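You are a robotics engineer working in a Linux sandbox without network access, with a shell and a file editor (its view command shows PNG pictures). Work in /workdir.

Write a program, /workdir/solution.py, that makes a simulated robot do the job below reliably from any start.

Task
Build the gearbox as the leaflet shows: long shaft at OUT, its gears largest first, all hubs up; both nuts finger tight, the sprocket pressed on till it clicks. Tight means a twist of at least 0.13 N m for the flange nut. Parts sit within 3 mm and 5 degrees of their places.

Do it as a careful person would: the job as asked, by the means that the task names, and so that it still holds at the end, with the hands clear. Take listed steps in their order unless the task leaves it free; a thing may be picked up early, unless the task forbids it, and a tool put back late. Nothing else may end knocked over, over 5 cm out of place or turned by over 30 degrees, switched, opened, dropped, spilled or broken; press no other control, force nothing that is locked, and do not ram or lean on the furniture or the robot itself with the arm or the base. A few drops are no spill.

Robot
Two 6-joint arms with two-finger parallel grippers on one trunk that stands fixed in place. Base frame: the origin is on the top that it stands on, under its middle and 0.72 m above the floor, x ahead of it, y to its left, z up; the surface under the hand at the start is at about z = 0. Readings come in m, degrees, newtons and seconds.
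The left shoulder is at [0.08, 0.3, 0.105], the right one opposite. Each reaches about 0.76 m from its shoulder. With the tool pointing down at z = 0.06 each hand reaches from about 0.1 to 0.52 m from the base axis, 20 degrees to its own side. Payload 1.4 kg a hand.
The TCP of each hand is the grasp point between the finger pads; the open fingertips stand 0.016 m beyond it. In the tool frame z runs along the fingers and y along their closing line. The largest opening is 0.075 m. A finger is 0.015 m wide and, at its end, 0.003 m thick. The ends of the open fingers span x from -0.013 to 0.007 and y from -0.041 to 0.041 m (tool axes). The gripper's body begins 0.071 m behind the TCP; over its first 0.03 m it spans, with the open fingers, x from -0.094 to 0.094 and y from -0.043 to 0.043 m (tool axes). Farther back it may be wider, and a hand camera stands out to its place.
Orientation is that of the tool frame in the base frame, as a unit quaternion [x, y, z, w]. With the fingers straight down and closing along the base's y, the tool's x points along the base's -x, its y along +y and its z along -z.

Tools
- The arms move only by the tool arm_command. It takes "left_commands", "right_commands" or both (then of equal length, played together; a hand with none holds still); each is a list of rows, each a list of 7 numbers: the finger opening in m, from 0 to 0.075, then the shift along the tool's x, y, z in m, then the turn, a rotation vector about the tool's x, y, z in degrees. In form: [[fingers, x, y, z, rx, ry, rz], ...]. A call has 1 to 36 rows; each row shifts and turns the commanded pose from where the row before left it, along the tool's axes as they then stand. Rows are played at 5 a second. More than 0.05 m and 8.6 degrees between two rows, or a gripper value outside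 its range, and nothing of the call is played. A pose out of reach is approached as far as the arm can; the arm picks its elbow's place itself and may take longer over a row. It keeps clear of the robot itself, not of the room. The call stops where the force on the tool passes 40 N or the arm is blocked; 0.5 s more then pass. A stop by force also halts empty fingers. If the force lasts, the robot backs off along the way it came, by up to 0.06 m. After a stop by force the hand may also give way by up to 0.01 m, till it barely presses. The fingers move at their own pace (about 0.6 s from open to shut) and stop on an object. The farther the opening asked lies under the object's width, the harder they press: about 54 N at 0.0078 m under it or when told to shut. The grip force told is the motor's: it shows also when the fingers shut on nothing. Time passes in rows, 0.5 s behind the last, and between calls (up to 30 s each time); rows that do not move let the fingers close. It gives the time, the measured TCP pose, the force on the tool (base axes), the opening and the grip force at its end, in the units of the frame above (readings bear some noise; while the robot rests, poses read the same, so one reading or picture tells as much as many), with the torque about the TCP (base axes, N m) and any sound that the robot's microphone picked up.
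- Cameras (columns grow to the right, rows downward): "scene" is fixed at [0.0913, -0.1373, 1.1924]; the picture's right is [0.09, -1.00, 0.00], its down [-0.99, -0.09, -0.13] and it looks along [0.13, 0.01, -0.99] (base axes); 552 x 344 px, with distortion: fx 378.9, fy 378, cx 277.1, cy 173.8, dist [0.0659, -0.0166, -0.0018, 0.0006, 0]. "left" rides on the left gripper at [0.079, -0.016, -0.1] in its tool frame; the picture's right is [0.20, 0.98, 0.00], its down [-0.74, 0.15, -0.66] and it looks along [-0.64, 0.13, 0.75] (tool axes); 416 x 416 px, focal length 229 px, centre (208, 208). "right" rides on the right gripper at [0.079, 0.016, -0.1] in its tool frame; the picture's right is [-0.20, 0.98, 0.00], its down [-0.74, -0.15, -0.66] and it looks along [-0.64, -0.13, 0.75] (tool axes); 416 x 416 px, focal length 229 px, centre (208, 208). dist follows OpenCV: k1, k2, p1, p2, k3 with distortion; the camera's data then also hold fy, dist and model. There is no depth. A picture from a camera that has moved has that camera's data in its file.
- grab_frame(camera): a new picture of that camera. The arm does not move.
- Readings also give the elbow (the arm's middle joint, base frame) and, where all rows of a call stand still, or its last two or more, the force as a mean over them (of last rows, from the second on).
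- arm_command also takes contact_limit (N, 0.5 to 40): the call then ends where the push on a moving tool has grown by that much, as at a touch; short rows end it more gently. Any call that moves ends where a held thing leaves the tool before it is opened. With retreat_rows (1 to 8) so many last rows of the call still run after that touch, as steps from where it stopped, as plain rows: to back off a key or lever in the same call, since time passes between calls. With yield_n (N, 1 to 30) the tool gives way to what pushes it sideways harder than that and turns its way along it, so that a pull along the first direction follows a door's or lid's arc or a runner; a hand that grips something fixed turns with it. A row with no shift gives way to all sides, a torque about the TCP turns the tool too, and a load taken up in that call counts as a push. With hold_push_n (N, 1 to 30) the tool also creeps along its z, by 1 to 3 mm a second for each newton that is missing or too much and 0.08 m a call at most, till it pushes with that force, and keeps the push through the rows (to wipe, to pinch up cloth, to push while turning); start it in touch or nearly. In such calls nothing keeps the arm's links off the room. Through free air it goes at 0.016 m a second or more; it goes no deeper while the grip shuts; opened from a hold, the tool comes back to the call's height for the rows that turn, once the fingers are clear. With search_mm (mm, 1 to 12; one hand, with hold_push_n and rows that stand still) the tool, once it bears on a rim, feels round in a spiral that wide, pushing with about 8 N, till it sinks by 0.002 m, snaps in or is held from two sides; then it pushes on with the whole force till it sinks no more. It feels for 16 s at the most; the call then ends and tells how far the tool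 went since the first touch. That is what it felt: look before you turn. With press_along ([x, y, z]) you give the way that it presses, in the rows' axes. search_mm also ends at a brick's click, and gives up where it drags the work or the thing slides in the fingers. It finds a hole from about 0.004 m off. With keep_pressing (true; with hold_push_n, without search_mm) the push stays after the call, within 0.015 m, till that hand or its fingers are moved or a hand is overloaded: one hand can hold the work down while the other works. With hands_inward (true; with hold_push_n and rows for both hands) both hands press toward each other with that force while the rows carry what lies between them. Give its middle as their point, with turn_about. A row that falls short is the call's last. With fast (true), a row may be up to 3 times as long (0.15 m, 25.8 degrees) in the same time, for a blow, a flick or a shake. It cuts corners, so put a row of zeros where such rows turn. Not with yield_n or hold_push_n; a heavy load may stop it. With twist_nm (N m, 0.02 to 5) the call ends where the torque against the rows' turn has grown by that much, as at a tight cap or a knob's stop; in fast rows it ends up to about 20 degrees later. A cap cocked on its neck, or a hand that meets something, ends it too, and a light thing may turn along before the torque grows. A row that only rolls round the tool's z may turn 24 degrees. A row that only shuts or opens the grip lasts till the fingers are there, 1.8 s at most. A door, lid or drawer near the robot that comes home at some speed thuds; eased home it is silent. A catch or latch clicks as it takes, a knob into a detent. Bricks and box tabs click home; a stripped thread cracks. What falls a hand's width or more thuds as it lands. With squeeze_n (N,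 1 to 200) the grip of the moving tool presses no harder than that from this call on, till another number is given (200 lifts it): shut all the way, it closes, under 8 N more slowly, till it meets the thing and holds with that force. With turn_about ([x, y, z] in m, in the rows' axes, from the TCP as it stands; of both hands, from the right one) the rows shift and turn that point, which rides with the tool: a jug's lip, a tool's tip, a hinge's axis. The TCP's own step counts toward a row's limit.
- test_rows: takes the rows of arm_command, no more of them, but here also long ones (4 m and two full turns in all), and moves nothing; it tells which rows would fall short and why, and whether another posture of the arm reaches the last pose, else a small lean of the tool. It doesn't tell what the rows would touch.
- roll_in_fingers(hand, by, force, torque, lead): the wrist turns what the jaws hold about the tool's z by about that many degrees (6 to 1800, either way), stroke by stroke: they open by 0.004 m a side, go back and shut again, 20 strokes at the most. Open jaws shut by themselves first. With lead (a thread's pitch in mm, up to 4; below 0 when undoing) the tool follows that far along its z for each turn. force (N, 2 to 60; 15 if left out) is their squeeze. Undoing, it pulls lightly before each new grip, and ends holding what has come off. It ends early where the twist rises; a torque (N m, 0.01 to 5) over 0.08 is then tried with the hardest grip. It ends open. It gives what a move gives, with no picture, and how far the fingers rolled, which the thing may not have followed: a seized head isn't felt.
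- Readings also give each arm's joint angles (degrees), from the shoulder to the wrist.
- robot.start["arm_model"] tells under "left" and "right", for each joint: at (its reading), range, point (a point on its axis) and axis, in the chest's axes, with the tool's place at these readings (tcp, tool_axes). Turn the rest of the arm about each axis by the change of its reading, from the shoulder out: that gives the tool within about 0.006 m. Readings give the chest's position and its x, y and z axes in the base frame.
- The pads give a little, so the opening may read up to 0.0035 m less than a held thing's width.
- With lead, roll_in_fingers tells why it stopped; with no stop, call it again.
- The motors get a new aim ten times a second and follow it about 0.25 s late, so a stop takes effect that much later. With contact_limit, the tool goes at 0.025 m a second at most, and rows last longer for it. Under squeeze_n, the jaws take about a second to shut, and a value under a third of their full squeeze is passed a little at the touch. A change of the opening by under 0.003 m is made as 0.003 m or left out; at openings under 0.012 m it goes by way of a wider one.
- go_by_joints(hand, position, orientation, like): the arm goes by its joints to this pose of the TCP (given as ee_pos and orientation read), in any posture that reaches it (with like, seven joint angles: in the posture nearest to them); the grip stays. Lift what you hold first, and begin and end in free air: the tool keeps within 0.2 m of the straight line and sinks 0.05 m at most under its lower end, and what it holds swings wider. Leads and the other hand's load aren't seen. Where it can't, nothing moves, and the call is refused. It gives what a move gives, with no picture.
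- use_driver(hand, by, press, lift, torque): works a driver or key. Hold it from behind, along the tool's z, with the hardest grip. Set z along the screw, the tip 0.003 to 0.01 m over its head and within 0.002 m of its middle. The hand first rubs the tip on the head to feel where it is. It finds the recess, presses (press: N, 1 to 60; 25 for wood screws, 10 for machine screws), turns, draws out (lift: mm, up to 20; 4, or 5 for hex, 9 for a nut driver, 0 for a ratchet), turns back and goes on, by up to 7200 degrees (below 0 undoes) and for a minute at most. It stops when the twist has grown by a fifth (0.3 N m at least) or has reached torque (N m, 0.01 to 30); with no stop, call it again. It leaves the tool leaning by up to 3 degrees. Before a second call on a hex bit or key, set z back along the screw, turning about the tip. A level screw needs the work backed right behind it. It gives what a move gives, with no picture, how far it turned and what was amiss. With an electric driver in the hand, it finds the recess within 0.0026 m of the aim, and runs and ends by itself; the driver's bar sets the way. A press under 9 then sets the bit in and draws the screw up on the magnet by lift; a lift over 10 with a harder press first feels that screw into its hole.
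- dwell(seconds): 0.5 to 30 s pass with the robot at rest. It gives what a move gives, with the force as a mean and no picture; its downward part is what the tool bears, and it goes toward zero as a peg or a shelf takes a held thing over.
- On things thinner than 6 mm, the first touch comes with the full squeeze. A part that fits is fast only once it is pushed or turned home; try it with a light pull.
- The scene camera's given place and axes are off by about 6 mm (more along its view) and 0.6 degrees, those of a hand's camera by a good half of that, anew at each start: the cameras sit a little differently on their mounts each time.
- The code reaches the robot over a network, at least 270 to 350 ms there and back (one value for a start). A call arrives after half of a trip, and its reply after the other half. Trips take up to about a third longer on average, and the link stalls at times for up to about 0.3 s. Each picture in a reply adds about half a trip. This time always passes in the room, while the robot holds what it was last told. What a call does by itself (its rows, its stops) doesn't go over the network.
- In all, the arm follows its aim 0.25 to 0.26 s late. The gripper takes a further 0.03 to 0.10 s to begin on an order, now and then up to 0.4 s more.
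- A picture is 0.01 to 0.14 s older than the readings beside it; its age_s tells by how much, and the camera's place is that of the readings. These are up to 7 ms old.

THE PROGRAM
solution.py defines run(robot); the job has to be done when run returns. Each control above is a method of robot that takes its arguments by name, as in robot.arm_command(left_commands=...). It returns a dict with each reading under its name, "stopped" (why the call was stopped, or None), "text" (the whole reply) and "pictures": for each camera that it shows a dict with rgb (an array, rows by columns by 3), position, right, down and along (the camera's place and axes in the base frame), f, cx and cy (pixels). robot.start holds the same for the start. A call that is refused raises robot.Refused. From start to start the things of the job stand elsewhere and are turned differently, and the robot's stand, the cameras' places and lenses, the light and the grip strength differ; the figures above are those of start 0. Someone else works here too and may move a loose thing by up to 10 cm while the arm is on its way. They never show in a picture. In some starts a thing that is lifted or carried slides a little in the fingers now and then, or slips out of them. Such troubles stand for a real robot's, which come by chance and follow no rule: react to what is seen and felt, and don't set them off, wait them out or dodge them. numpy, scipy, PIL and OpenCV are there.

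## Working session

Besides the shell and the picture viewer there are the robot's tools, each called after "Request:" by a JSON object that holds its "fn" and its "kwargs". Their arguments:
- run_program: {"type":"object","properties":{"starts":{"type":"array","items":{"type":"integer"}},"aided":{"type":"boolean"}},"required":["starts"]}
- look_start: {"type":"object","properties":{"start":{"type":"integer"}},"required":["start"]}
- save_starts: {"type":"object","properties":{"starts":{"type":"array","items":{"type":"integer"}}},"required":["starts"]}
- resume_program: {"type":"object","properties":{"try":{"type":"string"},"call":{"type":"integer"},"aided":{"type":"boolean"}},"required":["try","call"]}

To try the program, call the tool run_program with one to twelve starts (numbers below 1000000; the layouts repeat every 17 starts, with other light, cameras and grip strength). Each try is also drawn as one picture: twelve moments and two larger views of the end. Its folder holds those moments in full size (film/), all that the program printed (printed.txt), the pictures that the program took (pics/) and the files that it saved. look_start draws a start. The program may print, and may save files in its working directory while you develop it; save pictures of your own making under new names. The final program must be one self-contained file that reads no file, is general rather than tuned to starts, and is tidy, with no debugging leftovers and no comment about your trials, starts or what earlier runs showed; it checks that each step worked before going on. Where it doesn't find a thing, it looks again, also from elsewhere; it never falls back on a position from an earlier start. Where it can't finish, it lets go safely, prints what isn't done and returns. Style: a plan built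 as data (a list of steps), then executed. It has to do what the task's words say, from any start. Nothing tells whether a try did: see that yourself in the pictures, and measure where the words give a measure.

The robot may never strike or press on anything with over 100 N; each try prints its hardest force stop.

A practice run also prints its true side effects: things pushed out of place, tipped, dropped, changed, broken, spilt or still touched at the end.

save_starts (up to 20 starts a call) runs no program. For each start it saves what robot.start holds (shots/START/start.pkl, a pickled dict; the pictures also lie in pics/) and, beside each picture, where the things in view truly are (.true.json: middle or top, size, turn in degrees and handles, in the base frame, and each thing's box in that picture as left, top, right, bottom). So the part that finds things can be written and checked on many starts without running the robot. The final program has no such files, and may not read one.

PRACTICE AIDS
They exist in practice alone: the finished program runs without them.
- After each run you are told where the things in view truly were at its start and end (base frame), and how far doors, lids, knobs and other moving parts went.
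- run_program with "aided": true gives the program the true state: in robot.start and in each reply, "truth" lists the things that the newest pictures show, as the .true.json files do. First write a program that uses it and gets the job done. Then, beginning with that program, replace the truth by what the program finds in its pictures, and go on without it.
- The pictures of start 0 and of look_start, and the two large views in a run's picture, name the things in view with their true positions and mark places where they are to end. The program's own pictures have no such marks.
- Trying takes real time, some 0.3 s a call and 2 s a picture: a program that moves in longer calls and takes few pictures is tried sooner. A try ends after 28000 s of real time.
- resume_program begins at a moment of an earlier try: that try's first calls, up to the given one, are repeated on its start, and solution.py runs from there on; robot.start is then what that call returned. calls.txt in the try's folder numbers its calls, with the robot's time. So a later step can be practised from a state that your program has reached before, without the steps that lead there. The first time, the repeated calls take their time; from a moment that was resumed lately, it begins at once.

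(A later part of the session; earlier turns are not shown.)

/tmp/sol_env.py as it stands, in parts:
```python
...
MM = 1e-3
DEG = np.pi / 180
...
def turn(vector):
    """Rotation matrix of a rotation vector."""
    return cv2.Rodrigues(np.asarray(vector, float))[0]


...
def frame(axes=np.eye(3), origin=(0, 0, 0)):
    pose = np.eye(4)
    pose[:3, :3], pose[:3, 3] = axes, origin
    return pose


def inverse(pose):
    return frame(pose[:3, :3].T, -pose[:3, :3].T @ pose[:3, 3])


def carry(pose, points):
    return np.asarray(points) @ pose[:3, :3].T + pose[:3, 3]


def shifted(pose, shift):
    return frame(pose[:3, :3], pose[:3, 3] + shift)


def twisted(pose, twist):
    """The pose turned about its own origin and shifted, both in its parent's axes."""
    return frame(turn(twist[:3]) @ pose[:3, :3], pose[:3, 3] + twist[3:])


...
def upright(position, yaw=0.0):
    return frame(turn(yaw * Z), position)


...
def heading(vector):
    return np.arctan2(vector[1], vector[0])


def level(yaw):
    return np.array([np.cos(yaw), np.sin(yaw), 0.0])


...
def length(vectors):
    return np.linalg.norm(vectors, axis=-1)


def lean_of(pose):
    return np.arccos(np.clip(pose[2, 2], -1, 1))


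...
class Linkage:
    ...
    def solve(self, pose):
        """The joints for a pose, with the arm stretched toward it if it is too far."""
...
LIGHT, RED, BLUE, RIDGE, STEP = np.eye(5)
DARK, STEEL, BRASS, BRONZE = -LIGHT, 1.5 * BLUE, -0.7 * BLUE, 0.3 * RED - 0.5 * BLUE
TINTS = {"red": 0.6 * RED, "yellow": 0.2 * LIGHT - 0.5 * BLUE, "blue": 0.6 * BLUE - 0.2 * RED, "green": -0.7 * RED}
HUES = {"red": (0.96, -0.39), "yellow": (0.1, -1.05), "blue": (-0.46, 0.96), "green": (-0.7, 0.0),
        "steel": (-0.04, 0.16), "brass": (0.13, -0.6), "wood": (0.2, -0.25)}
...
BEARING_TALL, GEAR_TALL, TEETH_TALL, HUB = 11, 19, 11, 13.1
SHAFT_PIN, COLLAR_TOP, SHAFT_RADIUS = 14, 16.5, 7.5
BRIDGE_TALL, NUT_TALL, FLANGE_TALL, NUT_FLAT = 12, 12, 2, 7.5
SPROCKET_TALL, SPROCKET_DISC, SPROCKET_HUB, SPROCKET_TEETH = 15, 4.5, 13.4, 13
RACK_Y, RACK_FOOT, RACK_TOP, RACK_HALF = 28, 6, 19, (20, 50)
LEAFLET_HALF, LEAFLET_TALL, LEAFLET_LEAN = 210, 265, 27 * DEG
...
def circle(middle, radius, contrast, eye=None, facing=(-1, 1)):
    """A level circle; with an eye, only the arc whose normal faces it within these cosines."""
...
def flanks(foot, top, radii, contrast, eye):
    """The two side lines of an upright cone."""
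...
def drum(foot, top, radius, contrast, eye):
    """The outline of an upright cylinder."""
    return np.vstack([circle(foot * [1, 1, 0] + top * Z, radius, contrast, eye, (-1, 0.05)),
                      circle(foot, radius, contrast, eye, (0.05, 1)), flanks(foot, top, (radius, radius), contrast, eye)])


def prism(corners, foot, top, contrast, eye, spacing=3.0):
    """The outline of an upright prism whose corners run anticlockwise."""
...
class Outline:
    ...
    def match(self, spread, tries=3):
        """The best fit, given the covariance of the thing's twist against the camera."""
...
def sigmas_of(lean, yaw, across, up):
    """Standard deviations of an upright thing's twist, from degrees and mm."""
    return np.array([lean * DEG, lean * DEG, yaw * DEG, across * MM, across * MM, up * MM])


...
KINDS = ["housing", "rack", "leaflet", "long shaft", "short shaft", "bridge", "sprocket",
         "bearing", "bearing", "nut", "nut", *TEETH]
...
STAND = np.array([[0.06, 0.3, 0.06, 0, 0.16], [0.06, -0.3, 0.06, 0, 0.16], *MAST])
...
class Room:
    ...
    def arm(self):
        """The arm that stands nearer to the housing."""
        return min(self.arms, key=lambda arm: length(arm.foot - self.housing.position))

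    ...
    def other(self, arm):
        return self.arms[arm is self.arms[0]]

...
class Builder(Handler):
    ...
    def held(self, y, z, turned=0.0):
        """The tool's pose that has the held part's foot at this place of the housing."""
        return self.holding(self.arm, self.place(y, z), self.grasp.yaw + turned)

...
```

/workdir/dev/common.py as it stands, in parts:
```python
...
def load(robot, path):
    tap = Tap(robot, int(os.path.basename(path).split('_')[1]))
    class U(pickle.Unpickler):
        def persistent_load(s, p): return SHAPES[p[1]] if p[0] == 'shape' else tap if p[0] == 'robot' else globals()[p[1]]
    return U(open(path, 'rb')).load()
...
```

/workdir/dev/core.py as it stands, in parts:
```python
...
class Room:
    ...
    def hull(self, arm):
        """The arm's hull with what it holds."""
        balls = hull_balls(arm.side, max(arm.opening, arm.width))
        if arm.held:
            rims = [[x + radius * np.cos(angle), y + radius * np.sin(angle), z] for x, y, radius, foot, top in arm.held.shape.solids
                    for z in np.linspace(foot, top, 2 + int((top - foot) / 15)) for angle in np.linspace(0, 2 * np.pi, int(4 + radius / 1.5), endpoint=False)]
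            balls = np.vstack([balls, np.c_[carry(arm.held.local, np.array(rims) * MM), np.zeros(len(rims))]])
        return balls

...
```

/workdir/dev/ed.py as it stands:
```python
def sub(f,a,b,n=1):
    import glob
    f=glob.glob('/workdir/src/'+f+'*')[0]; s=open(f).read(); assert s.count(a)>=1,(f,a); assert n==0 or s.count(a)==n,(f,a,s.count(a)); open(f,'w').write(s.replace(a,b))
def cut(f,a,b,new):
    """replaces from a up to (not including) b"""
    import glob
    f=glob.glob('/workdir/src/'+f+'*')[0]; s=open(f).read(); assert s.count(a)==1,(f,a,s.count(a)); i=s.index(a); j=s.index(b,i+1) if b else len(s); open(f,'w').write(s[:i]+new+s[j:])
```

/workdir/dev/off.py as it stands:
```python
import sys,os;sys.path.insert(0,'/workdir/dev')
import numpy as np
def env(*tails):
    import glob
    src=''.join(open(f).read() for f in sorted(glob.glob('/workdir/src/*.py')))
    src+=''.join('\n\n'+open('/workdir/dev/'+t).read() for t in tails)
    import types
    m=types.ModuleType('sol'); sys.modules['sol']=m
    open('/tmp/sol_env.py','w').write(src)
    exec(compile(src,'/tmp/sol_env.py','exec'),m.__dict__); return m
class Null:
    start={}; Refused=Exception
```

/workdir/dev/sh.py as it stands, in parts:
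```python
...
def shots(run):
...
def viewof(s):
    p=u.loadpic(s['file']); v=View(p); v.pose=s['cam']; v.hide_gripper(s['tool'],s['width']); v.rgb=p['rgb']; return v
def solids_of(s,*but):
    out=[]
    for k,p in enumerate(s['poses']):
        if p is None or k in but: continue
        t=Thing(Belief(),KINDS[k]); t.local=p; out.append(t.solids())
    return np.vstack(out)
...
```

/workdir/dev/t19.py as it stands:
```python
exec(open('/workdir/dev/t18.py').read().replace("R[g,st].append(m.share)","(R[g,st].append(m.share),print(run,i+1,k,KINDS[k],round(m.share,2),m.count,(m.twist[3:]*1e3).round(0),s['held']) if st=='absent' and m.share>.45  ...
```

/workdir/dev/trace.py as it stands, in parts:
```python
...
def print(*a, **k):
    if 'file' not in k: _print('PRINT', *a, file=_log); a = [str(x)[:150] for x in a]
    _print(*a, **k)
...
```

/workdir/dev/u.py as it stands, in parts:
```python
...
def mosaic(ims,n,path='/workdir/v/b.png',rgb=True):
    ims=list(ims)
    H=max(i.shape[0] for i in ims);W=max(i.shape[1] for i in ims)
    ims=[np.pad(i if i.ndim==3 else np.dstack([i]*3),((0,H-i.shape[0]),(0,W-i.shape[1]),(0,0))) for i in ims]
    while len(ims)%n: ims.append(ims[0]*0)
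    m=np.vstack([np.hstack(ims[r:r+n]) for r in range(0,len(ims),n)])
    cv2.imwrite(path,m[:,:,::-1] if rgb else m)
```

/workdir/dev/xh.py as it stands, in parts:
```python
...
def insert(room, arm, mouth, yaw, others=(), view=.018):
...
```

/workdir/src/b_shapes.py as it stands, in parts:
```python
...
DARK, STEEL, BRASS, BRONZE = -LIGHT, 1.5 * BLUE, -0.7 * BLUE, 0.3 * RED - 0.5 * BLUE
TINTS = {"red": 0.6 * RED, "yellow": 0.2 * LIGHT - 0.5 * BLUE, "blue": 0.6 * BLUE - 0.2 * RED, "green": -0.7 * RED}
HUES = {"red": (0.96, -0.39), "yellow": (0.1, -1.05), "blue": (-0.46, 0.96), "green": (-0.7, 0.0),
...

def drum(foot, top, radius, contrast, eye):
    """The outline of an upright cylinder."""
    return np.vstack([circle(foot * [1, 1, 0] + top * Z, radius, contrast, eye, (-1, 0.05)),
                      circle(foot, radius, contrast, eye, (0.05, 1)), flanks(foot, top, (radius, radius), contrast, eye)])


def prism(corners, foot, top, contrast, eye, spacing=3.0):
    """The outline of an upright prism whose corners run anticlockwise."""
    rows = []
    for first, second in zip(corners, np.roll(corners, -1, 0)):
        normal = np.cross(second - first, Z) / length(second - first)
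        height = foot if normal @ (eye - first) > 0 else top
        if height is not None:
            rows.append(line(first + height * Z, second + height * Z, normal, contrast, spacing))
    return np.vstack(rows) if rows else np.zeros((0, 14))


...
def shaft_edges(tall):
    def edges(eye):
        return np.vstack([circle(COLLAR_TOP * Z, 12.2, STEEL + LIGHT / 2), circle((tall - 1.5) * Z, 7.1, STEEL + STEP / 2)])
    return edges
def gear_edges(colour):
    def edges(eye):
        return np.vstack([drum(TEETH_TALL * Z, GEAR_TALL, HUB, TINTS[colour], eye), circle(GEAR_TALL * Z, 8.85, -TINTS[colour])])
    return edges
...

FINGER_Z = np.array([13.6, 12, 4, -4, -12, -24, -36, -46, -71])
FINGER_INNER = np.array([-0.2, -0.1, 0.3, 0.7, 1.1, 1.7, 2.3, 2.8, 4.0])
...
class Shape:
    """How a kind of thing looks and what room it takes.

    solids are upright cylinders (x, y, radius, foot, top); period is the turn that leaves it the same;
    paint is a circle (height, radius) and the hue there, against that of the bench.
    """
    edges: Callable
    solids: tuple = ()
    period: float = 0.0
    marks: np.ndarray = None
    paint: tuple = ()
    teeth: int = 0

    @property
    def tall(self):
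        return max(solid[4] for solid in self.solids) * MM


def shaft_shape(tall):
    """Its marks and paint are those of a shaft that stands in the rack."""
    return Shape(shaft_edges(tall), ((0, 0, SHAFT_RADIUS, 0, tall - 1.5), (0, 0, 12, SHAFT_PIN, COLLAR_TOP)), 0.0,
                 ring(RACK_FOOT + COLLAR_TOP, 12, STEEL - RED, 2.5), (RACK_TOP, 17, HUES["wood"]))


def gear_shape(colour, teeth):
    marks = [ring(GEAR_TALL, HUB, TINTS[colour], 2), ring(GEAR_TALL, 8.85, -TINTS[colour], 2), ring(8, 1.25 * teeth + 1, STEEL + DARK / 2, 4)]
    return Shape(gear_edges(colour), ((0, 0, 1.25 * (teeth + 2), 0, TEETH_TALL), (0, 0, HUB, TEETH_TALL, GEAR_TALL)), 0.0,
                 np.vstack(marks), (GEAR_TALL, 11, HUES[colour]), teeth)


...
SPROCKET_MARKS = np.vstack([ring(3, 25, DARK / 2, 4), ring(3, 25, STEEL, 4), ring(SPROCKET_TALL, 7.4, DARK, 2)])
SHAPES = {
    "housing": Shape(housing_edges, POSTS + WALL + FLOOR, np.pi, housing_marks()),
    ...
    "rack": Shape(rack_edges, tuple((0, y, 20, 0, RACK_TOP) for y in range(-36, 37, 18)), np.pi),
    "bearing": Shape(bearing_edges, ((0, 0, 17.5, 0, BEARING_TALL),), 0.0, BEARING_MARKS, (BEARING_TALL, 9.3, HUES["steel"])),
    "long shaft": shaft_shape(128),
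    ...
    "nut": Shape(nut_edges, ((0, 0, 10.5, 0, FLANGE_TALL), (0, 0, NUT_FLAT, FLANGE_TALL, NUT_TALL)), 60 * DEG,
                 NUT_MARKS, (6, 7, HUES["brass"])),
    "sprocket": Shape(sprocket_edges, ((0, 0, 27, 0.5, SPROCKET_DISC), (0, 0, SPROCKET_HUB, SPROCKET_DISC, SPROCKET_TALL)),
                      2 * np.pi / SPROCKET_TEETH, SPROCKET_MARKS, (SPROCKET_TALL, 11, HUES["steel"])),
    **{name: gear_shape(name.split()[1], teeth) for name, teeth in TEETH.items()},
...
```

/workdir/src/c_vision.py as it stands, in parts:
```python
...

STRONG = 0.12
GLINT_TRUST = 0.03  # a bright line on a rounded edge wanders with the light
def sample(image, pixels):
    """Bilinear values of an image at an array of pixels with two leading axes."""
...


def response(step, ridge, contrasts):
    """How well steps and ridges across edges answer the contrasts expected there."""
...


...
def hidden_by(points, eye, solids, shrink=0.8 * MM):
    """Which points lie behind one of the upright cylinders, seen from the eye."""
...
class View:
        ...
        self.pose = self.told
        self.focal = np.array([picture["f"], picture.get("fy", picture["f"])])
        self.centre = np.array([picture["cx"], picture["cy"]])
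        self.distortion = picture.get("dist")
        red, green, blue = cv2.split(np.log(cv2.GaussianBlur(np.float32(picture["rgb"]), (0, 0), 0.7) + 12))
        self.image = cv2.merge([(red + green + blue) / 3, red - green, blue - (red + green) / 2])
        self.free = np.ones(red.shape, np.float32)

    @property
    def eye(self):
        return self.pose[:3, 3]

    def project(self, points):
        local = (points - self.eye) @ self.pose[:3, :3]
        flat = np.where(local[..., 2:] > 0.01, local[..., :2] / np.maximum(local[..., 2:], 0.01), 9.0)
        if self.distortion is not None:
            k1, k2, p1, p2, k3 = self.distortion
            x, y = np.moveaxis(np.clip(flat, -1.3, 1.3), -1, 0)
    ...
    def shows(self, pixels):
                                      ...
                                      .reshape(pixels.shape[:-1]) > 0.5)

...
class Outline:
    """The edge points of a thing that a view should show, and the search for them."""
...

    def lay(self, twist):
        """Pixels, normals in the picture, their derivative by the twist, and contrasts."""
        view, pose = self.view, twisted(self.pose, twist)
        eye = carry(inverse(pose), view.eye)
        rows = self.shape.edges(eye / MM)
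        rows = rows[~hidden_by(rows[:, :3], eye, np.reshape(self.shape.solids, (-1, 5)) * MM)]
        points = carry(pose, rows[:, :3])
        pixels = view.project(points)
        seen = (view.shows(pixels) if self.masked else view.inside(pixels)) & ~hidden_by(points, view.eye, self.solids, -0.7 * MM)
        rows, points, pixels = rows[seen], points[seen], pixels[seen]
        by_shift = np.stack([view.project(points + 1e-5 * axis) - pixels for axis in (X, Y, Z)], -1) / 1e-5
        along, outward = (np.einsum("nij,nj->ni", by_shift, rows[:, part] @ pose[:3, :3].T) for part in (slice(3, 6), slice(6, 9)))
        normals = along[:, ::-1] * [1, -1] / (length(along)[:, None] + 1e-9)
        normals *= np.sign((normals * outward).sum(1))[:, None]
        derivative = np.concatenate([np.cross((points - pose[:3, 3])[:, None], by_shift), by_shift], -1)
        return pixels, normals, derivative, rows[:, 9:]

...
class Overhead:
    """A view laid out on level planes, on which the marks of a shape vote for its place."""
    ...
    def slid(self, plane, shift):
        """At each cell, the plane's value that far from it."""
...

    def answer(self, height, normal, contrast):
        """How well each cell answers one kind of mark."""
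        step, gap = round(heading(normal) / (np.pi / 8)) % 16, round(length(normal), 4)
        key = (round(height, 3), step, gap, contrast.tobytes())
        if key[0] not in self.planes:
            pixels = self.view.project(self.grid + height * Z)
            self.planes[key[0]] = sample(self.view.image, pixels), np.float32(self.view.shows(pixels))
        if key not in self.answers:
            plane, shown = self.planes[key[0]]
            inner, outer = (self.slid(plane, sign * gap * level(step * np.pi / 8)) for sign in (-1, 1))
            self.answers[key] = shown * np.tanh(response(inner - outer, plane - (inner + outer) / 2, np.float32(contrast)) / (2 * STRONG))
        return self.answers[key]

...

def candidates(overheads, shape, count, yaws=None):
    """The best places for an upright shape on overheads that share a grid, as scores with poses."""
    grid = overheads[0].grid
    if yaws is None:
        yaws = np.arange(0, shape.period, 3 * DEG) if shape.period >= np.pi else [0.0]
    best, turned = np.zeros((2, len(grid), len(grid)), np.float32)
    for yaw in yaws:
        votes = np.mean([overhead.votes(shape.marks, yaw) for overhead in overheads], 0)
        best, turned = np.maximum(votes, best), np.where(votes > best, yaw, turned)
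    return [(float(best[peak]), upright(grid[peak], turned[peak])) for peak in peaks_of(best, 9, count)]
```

View /workdir/v/b.png

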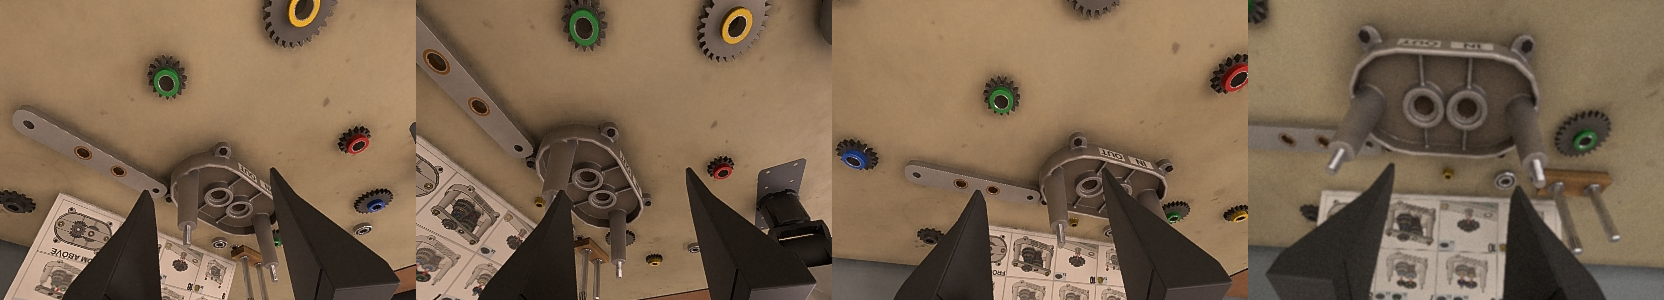

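```bash
cd /workdir; cat > /tmp/e.py <<'E'
import sys; sys.path.insert(0,'/workdir/dev')
from ed import *
cut('b','def drum(','def prism(','''def drum(foot, top, radius, contrast, eye):
    """The outline of a cylinder about the z axis."""
    rows = [flanks(foot * Z, top, (radius, radius), contrast, eye)] * int(length(eye[:2]) > radius)
    for height, end in ((foot, -1), (top, 1)):
        rows.append(circle(height * Z, radius, contrast, eye, (-1, 0) if end * (eye[2] - height) > 0 else (0, 1)))
        rows[-1][:, 8] = end
    return np.vstack(rows)


''')
sub('b','drum(TEETH_TALL * Z, GEAR_TALL','drum(TEETH_TALL, GEAR_TALL')
sub('b','FINGER_Z = np.array','''def fallen_edges(drums, rings=()):
    """The edges of a round part from any side. Drums are (foot, top, radius, contrast); rings lie on
    an end face and are (height, the way it faces, radius, contrast)."""
    def edges(eye):
        return np.vstack([drum(*each, eye) for each in drums] + [circle(height * Z, radius, contrast) for height, end, radius, contrast in rings
                                                                 if end * (eye[2] - height) > 0.3 * length(eye)])
    return edges


FINGER_Z = np.array''')
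sub('b','''    paint is a circle (height, radius) and the hue there, against that of the bench.
''','''    paint is a circle (height, radius) and the hue there, against that of the bench; fallen gives its edges when it is not upright.
''')
sub('b','''    teeth: int = 0

''','''    teeth: int = 0
    fallen: Callable = None

    @property
    def rims(self):
        """Points on its surface."""
        return MM * np.array([[x + radius * np.cos(angle), y + radius * np.sin(angle), z] for x, y, radius, foot, top in self.solids
                              for z in np.linspace(foot, top, 2 + int((top - foot) / 15))
                              for angle in np.linspace(0, 2 * np.pi, int(4 + radius / 1.5), endpoint=False)])

''')
sub('b','''(RACK_TOP, 17, HUES["wood"]))''','''(RACK_TOP, 17, HUES["wood"]),
                 fallen=fallen_edges([(0, tall, SHAFT_RADIUS, METAL), (SHAFT_PIN, COLLAR_TOP, 12.2, METAL)]))''')
sub('b','''HUES[colour]), teeth)''','''HUES[colour]), teeth,
                 fallen_edges([(0, TEETH_TALL, 1.25 * teeth + 1, METAL + DARK / 2), (TEETH_TALL, GEAR_TALL, HUB, TINTS[colour])],
                              [(GEAR_TALL, 1, 8.85, -TINTS[colour]), (0, -1, 7.7, STEP)]))''')
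sub('b','''(BEARING_TALL, 9.3, HUES["steel"])),''','''(BEARING_TALL, 9.3, HUES["steel"]), fallen=FALLEN_BEARING),''')
sub('b','''(6, 7, HUES["brass"])),''','''(6, 7, HUES["brass"]), fallen=FALLEN_NUT),''')
sub('b','''(SPROCKET_TALL, 11, HUES["steel"])),''','''(SPROCKET_TALL, 11, HUES["steel"]), fallen=FALLEN_SPROCKET),''')
sub('b','SHAPES = {','''FALLEN_BEARING = fallen_edges([(0, BEARING_TALL, 17.3, METAL)], [(height, end, radius, contrast) for height, end in ((0, -1), (BEARING_TALL, 1))
                                                                 for radius, contrast in ((14.45, DARK), (11.05, LIGHT))])
FALLEN_NUT = fallen_edges([(0, FLANGE_TALL, 10.5, BRASS), (FLANGE_TALL, NUT_TALL, 8.1, BRASS)], [(0, -1, 5, STEP), (NUT_TALL, 1, 5, STEP)])
FALLEN_SPROCKET = fallen_edges([(0.5, SPROCKET_DISC, 25.5, METAL + DARK / 2), (SPROCKET_DISC, SPROCKET_TALL, SPROCKET_HUB, METAL)],
                               [(0, -1, 7.4, STEP), (SPROCKET_TALL, 1, 7.4, DARK)])
SHAPES = {''')
sub('b','TINTS = {','METAL = STEEL + STEP / 2\nTINTS = {')
sub('b','circle((tall - 1.5) * Z, 7.1, STEEL + STEP / 2)','circle((tall - 1.5) * Z, 7.1, METAL)')
cut('f','            rims = [[x','        return balls','''            rims = carry(arm.held.local, arm.held.shape.rims)
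            balls = np.vstack([balls, np.c_[rims, np.zeros(len(rims))]])
''')
cut('c','    def lay(self, twist):','        points = carry(pose','''    def lay(self, twist):
        """Pixels, normals in the picture, their derivative by the twist, and contrasts."""
        view, pose = self.view, twisted(self.pose, twist)
        rows = self.shape.rows(carry(inverse(pose), view.eye), lean_of(self.pose) > FALLEN)
''')
sub('b','''    @property
    def tall(self):''','''    def rows(self, eye, fallen):
        """The edge points that show from an eye in its own frame."""
        rows = (fallen and self.fallen or self.edges)(eye / MM)
        return rows[~hidden_by(rows[:, :3], eye, np.reshape(self.solids, (-1, 5)) * MM)]

    @property
    def tall(self):''')
sub('c','STRONG = 0.12','FALLEN = 20 * DEG\nSTRONG = 0.12')
cut('c','    def answer(self, height','def candidates(','''    def answer(self, height, step, gap, *contrast):
        """How well each cell answers one kind of mark; step is its direction in sixteenths of a turn."""
        if height not in self.planes:
            pixels = self.view.project(self.grid + height * Z)
            self.planes[height] = sample(self.view.image, pixels), np.float32(self.view.shows(pixels))
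        plane, shown = self.planes[height]
        inner, outer = (self.slid(plane, sign * gap * level(step * np.pi / 8)) for sign in (-1, 1))
        return shown * np.tanh(response(inner - outer, plane - (inner + outer) / 2, np.float32(contrast)) / (2 * STRONG))

    def overlap(self, place):
        """The cells that lie that far from others, and those others."""
        size, steps = len(self.grid), (round(place[1] / self.cell), round(place[0] / self.cell))
        return (tuple(slice(max(sign * step, 0), max(size + min(sign * step, 0), 0)) for step in steps) for sign in (1, -1))

    def votes(self, marks, pose):
        places, normals = carry(pose, marks[:, :3]), marks[:, 6:9] @ pose[:3, :3].T
        kinds = np.c_[places[:, 2].round(3), np.round(heading(normals.T) / (np.pi / 8)) % 16, length(normals).round(4), marks[:, 9:]]
        total = np.zeros(self.grid.shape[:2], np.float32)
        for place, kind in zip(places.tolist(), map(tuple, kinds.tolist())):
            if kind not in self.answers:
                self.answers[kind] = self.answer(*kind)
            source, sink = self.overlap(place)
            total[sink] += self.answers[kind][source]
        return total / len(marks)

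    def marks_of(self, shape, pose):
        """Marks on level planes for what this view would show of a fallen shape in the grid's middle."""
        sight = self.view.eye - self.grid.mean((0, 1))
        rows = shape.rows(carry(inverse(pose), sight), True)
        rows = rows[np.linspace(0, len(rows) - 1, min(len(rows), 50)).astype(int)]
        places, tangents, outward = carry(pose, rows[:, :3]), rows[:, 3:6] @ pose[:3, :3].T, rows[:, 6:9] @ pose[:3, :3].T
        normals = np.cross(tangents, sight)
        normals *= np.sign((normals * outward).sum(1))[:, None] * [1, 1, 0]
        places += np.outer(np.round(places[:, 2] / LAYER) * LAYER - places[:, 2], sight / sight[2])
        return np.c_[places, tangents, 2.5 * MM * normals / (length(normals)[:, None] + 1e-9), rows[:, 9:]]

    def resting(self, tops, points):
        """How high a thing with these points must be lifted over each cell to clear the tops."""
        lift = np.full(tops.shape, -points[:, 2].min(), np.float32)
        for point in points.tolist():
            source, sink = self.overlap(point)
            lift[sink] = np.maximum(lift[sink], tops[source] - point[2])
        return lift


''')
sub('c','overhead.votes(shape.marks, yaw)','overhead.votes(shape.marks, upright(0, yaw))')
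sub('c','STRONG = 0.12','LAYER = 6 * MM\nSTRONG = 0.12')
open('/workdir/src/c_vision.py','a').write('''

def attitudes(shape):
    """Poses of a round part about its middle, with its axis in all directions that it could fall into."""
    pitches, step = (np.arange(52, 133, 10), 4) if shape.tall > 0.05 else (np.arange(0, 181, 15), 15)
    for pitch in pitches * DEG:
        for yaw in np.linspace(0, 2 * np.pi, int(360 / step * np.sin(pitch)) + 1, endpoint=False):
            axes = turn(yaw * Z) @ turn(pitch * Y)
            yield frame(axes, -axes[:, 2] * shape.tall / 2)


def fallen_candidates(overheads, shape, tops, count):
    """The best poses for a shape that may lie any way up on things whose tops are given for each cell."""
    first, rims, found = overheads[0], shape.rims, []
    uneven = cv2.dilate(tops + np.float32(11 * MM) * (tops > 0), np.ones((5, 5), np.uint8))
    for attitude in attitudes(shape):
        points = carry(attitude, rims)
        lowest = -points[:, 2].min()
        low, high = (first.resting(heights, points) - lowest for heights in (tops, uneven))
        marks = [overhead.marks_of(shape, shifted(attitude, lowest * Z)) for overhead in overheads]
        for rise in np.arange(0, min(high.max(), np.percentile(high, 97)) + LAYER / 2, LAYER):
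            votes = sum(overhead.votes(own, upright(rise * Z)) for overhead, own in zip(overheads, marks)) / len(overheads)
            votes *= (rise > low - 4 * MM) & (rise < high + 4 * MM)
            best = np.unravel_index(votes.argmax(), votes.shape)
            found.append((votes[best], shifted(attitude, first.grid[best] + (lowest + rise) * Z)))
    chosen = []
    for vote, pose in sorted(found, key=lambda entry: -entry[0]):
        alike = [other for _, other in chosen if length(carry(other, shape.tall / 2 * Z) - carry(pose, shape.tall / 2 * Z)) < 0.02]
        if len(chosen) < count and len(alike) < 4 and all(other[:3, 2] @ pose[:3, 2] < 0.9 for other in alike):
            chosen.append((vote, pose))
    return chosen
''')
E
python /tmp/e.py; cat > dev/t31.py <<'E'
from sh import *
import time
def tops_of(s,k,grid):
    so=np.vstack([STAND,solids_of(s,k)]); t=np.zeros(grid.shape[:2],np.float32)
    for x,y,r,f,tp in so: t=np.where(length(grid[...,:2]-[x,y])<r,np.maximum(t,tp),t)
    x,y,_=np.moveaxis(carry(inverse(s['poses'][2]),grid),-1,0)
    return np.float32(np.maximum(t,np.where(abs(y)<.21,np.clip(x/np.tan(LEAFLET_LEAN),0,.265),0)))
def cases(runs):
    for run in runs:
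        for j,d in enumerate(pickle.load(open('/workdir/runs/'+run+'/drops.pkl','rb'))): yield run,j,d
def paint(v,shape,pose,solids,half=45,scale=2.2):
    c=np.clip(np.int32(v.project(carry(pose,shape.tall/2*Z))),half,416-half); o=c-half
    im=cv2.resize(v.rgb[o[1]:o[1]+2*half,o[0]:o[0]+2*half],None,fx=scale,fy=scale,interpolation=cv2.INTER_CUBIC); im=np.uint8(255*(im/255.)**.7)
    for p in Outline(v,shape,pose,solids).lay(np.zeros(6))[0][::2]: cv2.circle(im,tuple(np.int32((p-o)*scale)),1,(0,255,255),-1)
    return im
if __name__=='__main__':
  ims=[]
  for run,j,d in cases(sys.argv[2:]):
    if j%2!=int(sys.argv[1]): continue
    S=shots(run); ss=[S[i] for i in d['shots'][:3]]; V=[viewof(s) for s in ss]; k=d['k']; shape=SHAPES[KINDS[k]]; t0=time.time()
    O=[Overhead(v,d['spot'],.1+shape.tall/2,.002) for v in V]
    c=fallen_candidates(O,shape,tops_of(ss[-1],k,O[0].grid),12); t1=time.time()-t0
    pickle.dump(c,open(f'/tmp/c_{run}_{j}.pkl','wb'))
    print(run[-2:],j,KINDS[k],'%.0fs'%t1,d['true'] and (d['true']['centre'],d['true']['tilt']),[(round(float(v),2),(carry(p,shape.tall/2*Z)*1e3).round().astype(int).tolist(),round(lean_of(p)/DEG)) for v,p in c[:3]],flush=True)
E
cd dev; export OMP_NUM_THREADS=1; R="023_start20 023_start26 023_start28"; (timeout 560 python t31.py 0 $R > /tmp/a0.txt 2>&1 & timeout 560 python t31.py 1 $R > /tmp/a1.txt 2>&1; wait); sort /tmp/a0.txt /tmp/a1.txt
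```

```text
20 0 long shaft 171s ([0.51, 0.349, 0.01], 92) [(0.62, [509, 342, 10], 92), (0.57, [507, 344, 19], 82), (0.54, [501, 344, 31], 112)]
20 1 short shaft 125s ([0.4, 0.307, 0.027], 90) [(0.75, [397, 305, 35], 82), (0.67, [397, 301, 29], 92), (0.61, [507, 331, 11], 92)]
20 2 sprocket 9s ([0.575, -0.158, 0.008], 0) [(0.67, [558, -166, 11], 165), (0.64, [564, -168, 7], 0), (0.63, [556, -168, 13], 150)]
20 3 bearing 6s ([0.324, 0.474, 0.006], 0) [(0.85, [324, 471, 6], 0), (0.84, [324, 471, 6], 180), (0.67, [324, 469, 16], 45)]
20 4 nut 23s ([0.244, 0.108, 0.006], 0) [(0.81, [236, 106, 6], 180), (0.81, [236, 106, 6], 0), (0.76, [236, 106, 10], 30)]
20 5 nut 16s ([0.343, 0.133, 0.02], 101) [(0.62, [338, 130, 21], 15), (0.61, [336, 132, 24], 75), (0.6, [338, 130, 18], 180)]
20 6 small green gear 10s ([0.219, 0.035, 0.016], 128) [(0.82, [211, 33, 19], 120), (0.7, [211, 33, 16], 135), (0.66, [209, 25, 16], 135)]
20 7 large yellow gear 9s None [(0.84, [187, -68, 10], 180), (0.73, [189, -68, 18], 150), (0.69, [187, -70, 18], 150)]
20 8 small yellow gear 25s None [(0.6, [343, 127, 32], 120), (0.58, [339, 125, 34], 105), (0.55, [343, 131, 32], 120)]
20 9 large red gear 75s None [(0.55, [2, -114, 31], 120), (0.54, [-6, -112, 26], 135), (0.51, [-12, -108, 35], 90)]
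26 0 short shaft 49s ([0.538, 0.21, 0.01], 93) [(0.64, [530, 221, 17], 92), (0.56, [530, 221, 17], 92), (0.53, [532, 227, 31], 62)]
26 1 bearing 18s None [(0.73, [382, 309, 6], 0), (0.72, [382, 309, 6], 180), (0.59, [380, 305, 18], 105)]
26 2 small red gear 29s None [(0.55, [395, 138, 30], 120), (0.54, [343, 126, 46], 135), (0.53, [333, 118, 43], 165)]
26 3 small yellow gear 9s None [(0.66, [451, 349, 10], 180), (0.63, [453, 347, 15], 150), (0.63, [451, 349, 10], 0)]
26 4 large blue gear 4s None [(0.69, [462, 483, 31], 90), (0.68, [462, 485, 28], 120), (0.6, [472, 473, 23], 135)]
26 5 small blue gear 20s None [(0.86, [261, -132, 10], 0), (0.77, [263, -124, 18], 135), (0.77, [257, -128, 15], 150)]
26 6 large green gear 8s None [(0.68, [415, 385, 34], 90), (0.56, [419, 381, 25], 135), (0.52, [423, 373, 25], 135)]
28 0 long shaft 206s ([0.46, 0.282, 0.07], 0) [(0.41, [434, 245, 54], 62), (0.41, [512, 209, 16], 92), (0.4, [418, 267, 66], 132)]
28 1 short shaft 164s ([0.315, 0.711, 0.008], 90) [(0.39, [441, 285, 71], 132), (0.39, [437, 307, 56], 52), (0.38, [419, 359, 33], 112)]
28 3 bearing 8s None [(0.72, [227, 420, 6], 0), (0.71, [227, 420, 6], 180), (0.6, [231, 418, 18], 75)]
```

```bash
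cd /workdir/dev; cat > t32.py <<'E'
from t31 import *
REG=np.diag(sigmas_of(.5,.5,1.2,1.2)**2)
def joint(views,shape,pose,solids):
    spread=np.diag(sigmas_of(8,8,2.5,3)**2)*([.1,.1,.1,1,1,1] if shape.tall>.05 else 1)
    for _ in range(2):
        ms=[Outline(v,shape,pose,solids).match(spread+REG,1) for v in views]
        ms=[m for m in ms if m]; I=np.zeros((6,6)); T=np.zeros(6)
        for m in ms:
            g=np.linalg.inv(np.eye(6)+m.information@REG); I+=g@m.information; T+=g@m.target
        pose=twisted(pose,spread@np.linalg.solve(np.eye(6)+I@spread,T)); spread=spread/4
    return sum(m.score for m in ms)/len(views),pose
if __name__=='__main__':
  ims=[]
  for run,j,d in cases(sys.argv[1:]):
    f=f'/tmp/c_{run}_{j}.pkl'
    if not os.path.exists(f): continue
    S=shots(run); ss=[S[i] for i in d['shots'][:3]]; V=[viewof(s) for s in ss]; k=d['k']; shape=SHAPES[KINDS[k]]; so=solids_of(ss[-1],k)
    c=[(v,*joint(V,shape,p,so)) for v,p in pickle.load(open(f,'rb'))]; c.sort(key=lambda x:-x[0]*x[1])
    print(run[-2:],j,KINDS[k],d['true'] and d['true']['tilt'],[(round(float(v),2),round(float(m),2),(carry(p,shape.tall/2*Z)*1e3).round().astype(int).tolist(),round(lean_of(p)/DEG)) for v,m,p in c[:3]],flush=True)
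    if (run[-2:],j) in [('20',0),('20',1),('20',2),('20',5),('20',6),('20',8),('20',9),('26',0),('26',2),('26',4),('26',6),('28',4)]: ims+= [paint(v,shape,c[0][2],so,*((66,1.5) if shape.tall>.05 else (33,3))) for v in V]
  u.mosaic(ims,9)
E
python t32.py 023_start20 023_start26 023_start28
```

```text
20 0 long shaft 92 [(0.62, 0.58, [510, 342, 4], 93), (0.57, 0.49, [510, 344, 7], 83), (0.54, 0.42, [506, 346, 20], 111)]
20 1 short shaft 90 [(0.75, 0.55, [397, 303, 30], 84), (0.67, 0.55, [397, 301, 23], 91), (0.61, 0.47, [502, 332, 6], 89)]
20 2 sprocket 0 [(0.64, 0.73, [565, -168, 5], 1), (0.67, 0.44, [565, -167, 2], 166), (0.63, 0.37, [563, -167, 3], 154)]
20 3 bearing 0 [(0.85, 0.86, [324, 470, 5], 0), (0.84, 0.82, [325, 470, 3], 177), (0.67, 0.54, [325, 471, 4], 38)]
20 4 nut 0 [(0.81, 0.55, [239, 105, 2], 18), (0.81, 0.52, [237, 105, 3], 170), (0.74, 0.47, [237, 105, 7], 12)]
20 5 nut 101 [(0.62, 0.53, [336, 129, 21], 20), (0.6, 0.52, [337, 128, 15], 174), (0.6, 0.5, [336, 127, 20], 120)]
20 6 small green gear 128 [(0.82, 0.66, [210, 33, 18], 124), (0.7, 0.64, [210, 33, 19], 124), (0.65, 0.62, [210, 34, 19], 124)]
20 7 large yellow gear None [(0.84, 0.6, [187, -68, 8], 172), (0.73, 0.59, [187, -68, 10], 171), (0.69, 0.62, [187, -68, 9], 172)]
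20 8 small yellow gear None [(0.6, 0.46, [342, 127, 34], 107), (0.58, 0.44, [339, 126, 36], 107), (0.5, 0.5, [332, 131, 16], 161)]
20 9 large red gear None [(0.51, 0.34, [-14, -108, 36], 86), (0.55, 0.32, [3, -114, 32], 116), (0.54, 0.32, [-5, -115, 26], 125)]
26 0 short shaft 93 [(0.64, 0.46, [532, 222, 8], 93), (0.56, 0.41, [530, 221, 7], 91), (0.53, 0.3, [530, 229, 30], 64)]
26 1 bearing None [(0.73, 0.84, [383, 308, 5], 1), (0.72, 0.77, [383, 308, 5], 179), (0.58, 0.5, [381, 306, 15], 73)]
26 2 small red gear None [(0.49, 0.48, [399, 143, 16], 162), (0.55, 0.38, [395, 141, 25], 128), (0.53, 0.39, [397, 143, 20], 145)]
26 3 small yellow gear None [(0.63, 0.52, [452, 348, 10], 12), (0.63, 0.44, [453, 348, 6], 159), (0.66, 0.41, [451, 346, 8], 161)]
26 4 large blue gear None [(0.69, 0.56, [463, 486, 23], 90), (0.68, 0.39, [460, 487, 30], 120), (0.6, 0.34, [471, 471, 23], 130)]
26 5 small blue gear None [(0.86, 0.61, [261, -132, 12], 2), (0.77, 0.37, [260, -131, 4], 161), (0.77, 0.33, [261, -124, 19], 131)]
26 6 large green gear None [(0.68, 0.5, [416, 385, 28], 89), (0.56, 0.32, [416, 380, 28], 132), (0.48, 0.32, [440, 369, 28], 117)]
28 0 long shaft 0 [(0.41, 0.41, [511, 209, 17], 88), (0.37, 0.41, [513, 207, 14], 92), (0.37, 0.37, [507, 236, 22], 93)]
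28 1 short shaft 90 [(0.35, 0.33, [435, 260, 58], 48), (0.38, 0.3, [427, 313, 24], 102), (0.38, 0.28, [485, 278, 48], 129)]
28 3 bearing None [(0.72, 0.82, [228, 420, 5], 1), (0.71, 0.72, [228, 421, 4], 178), (0.6, 0.46, [228, 420, 11], 80)]
```

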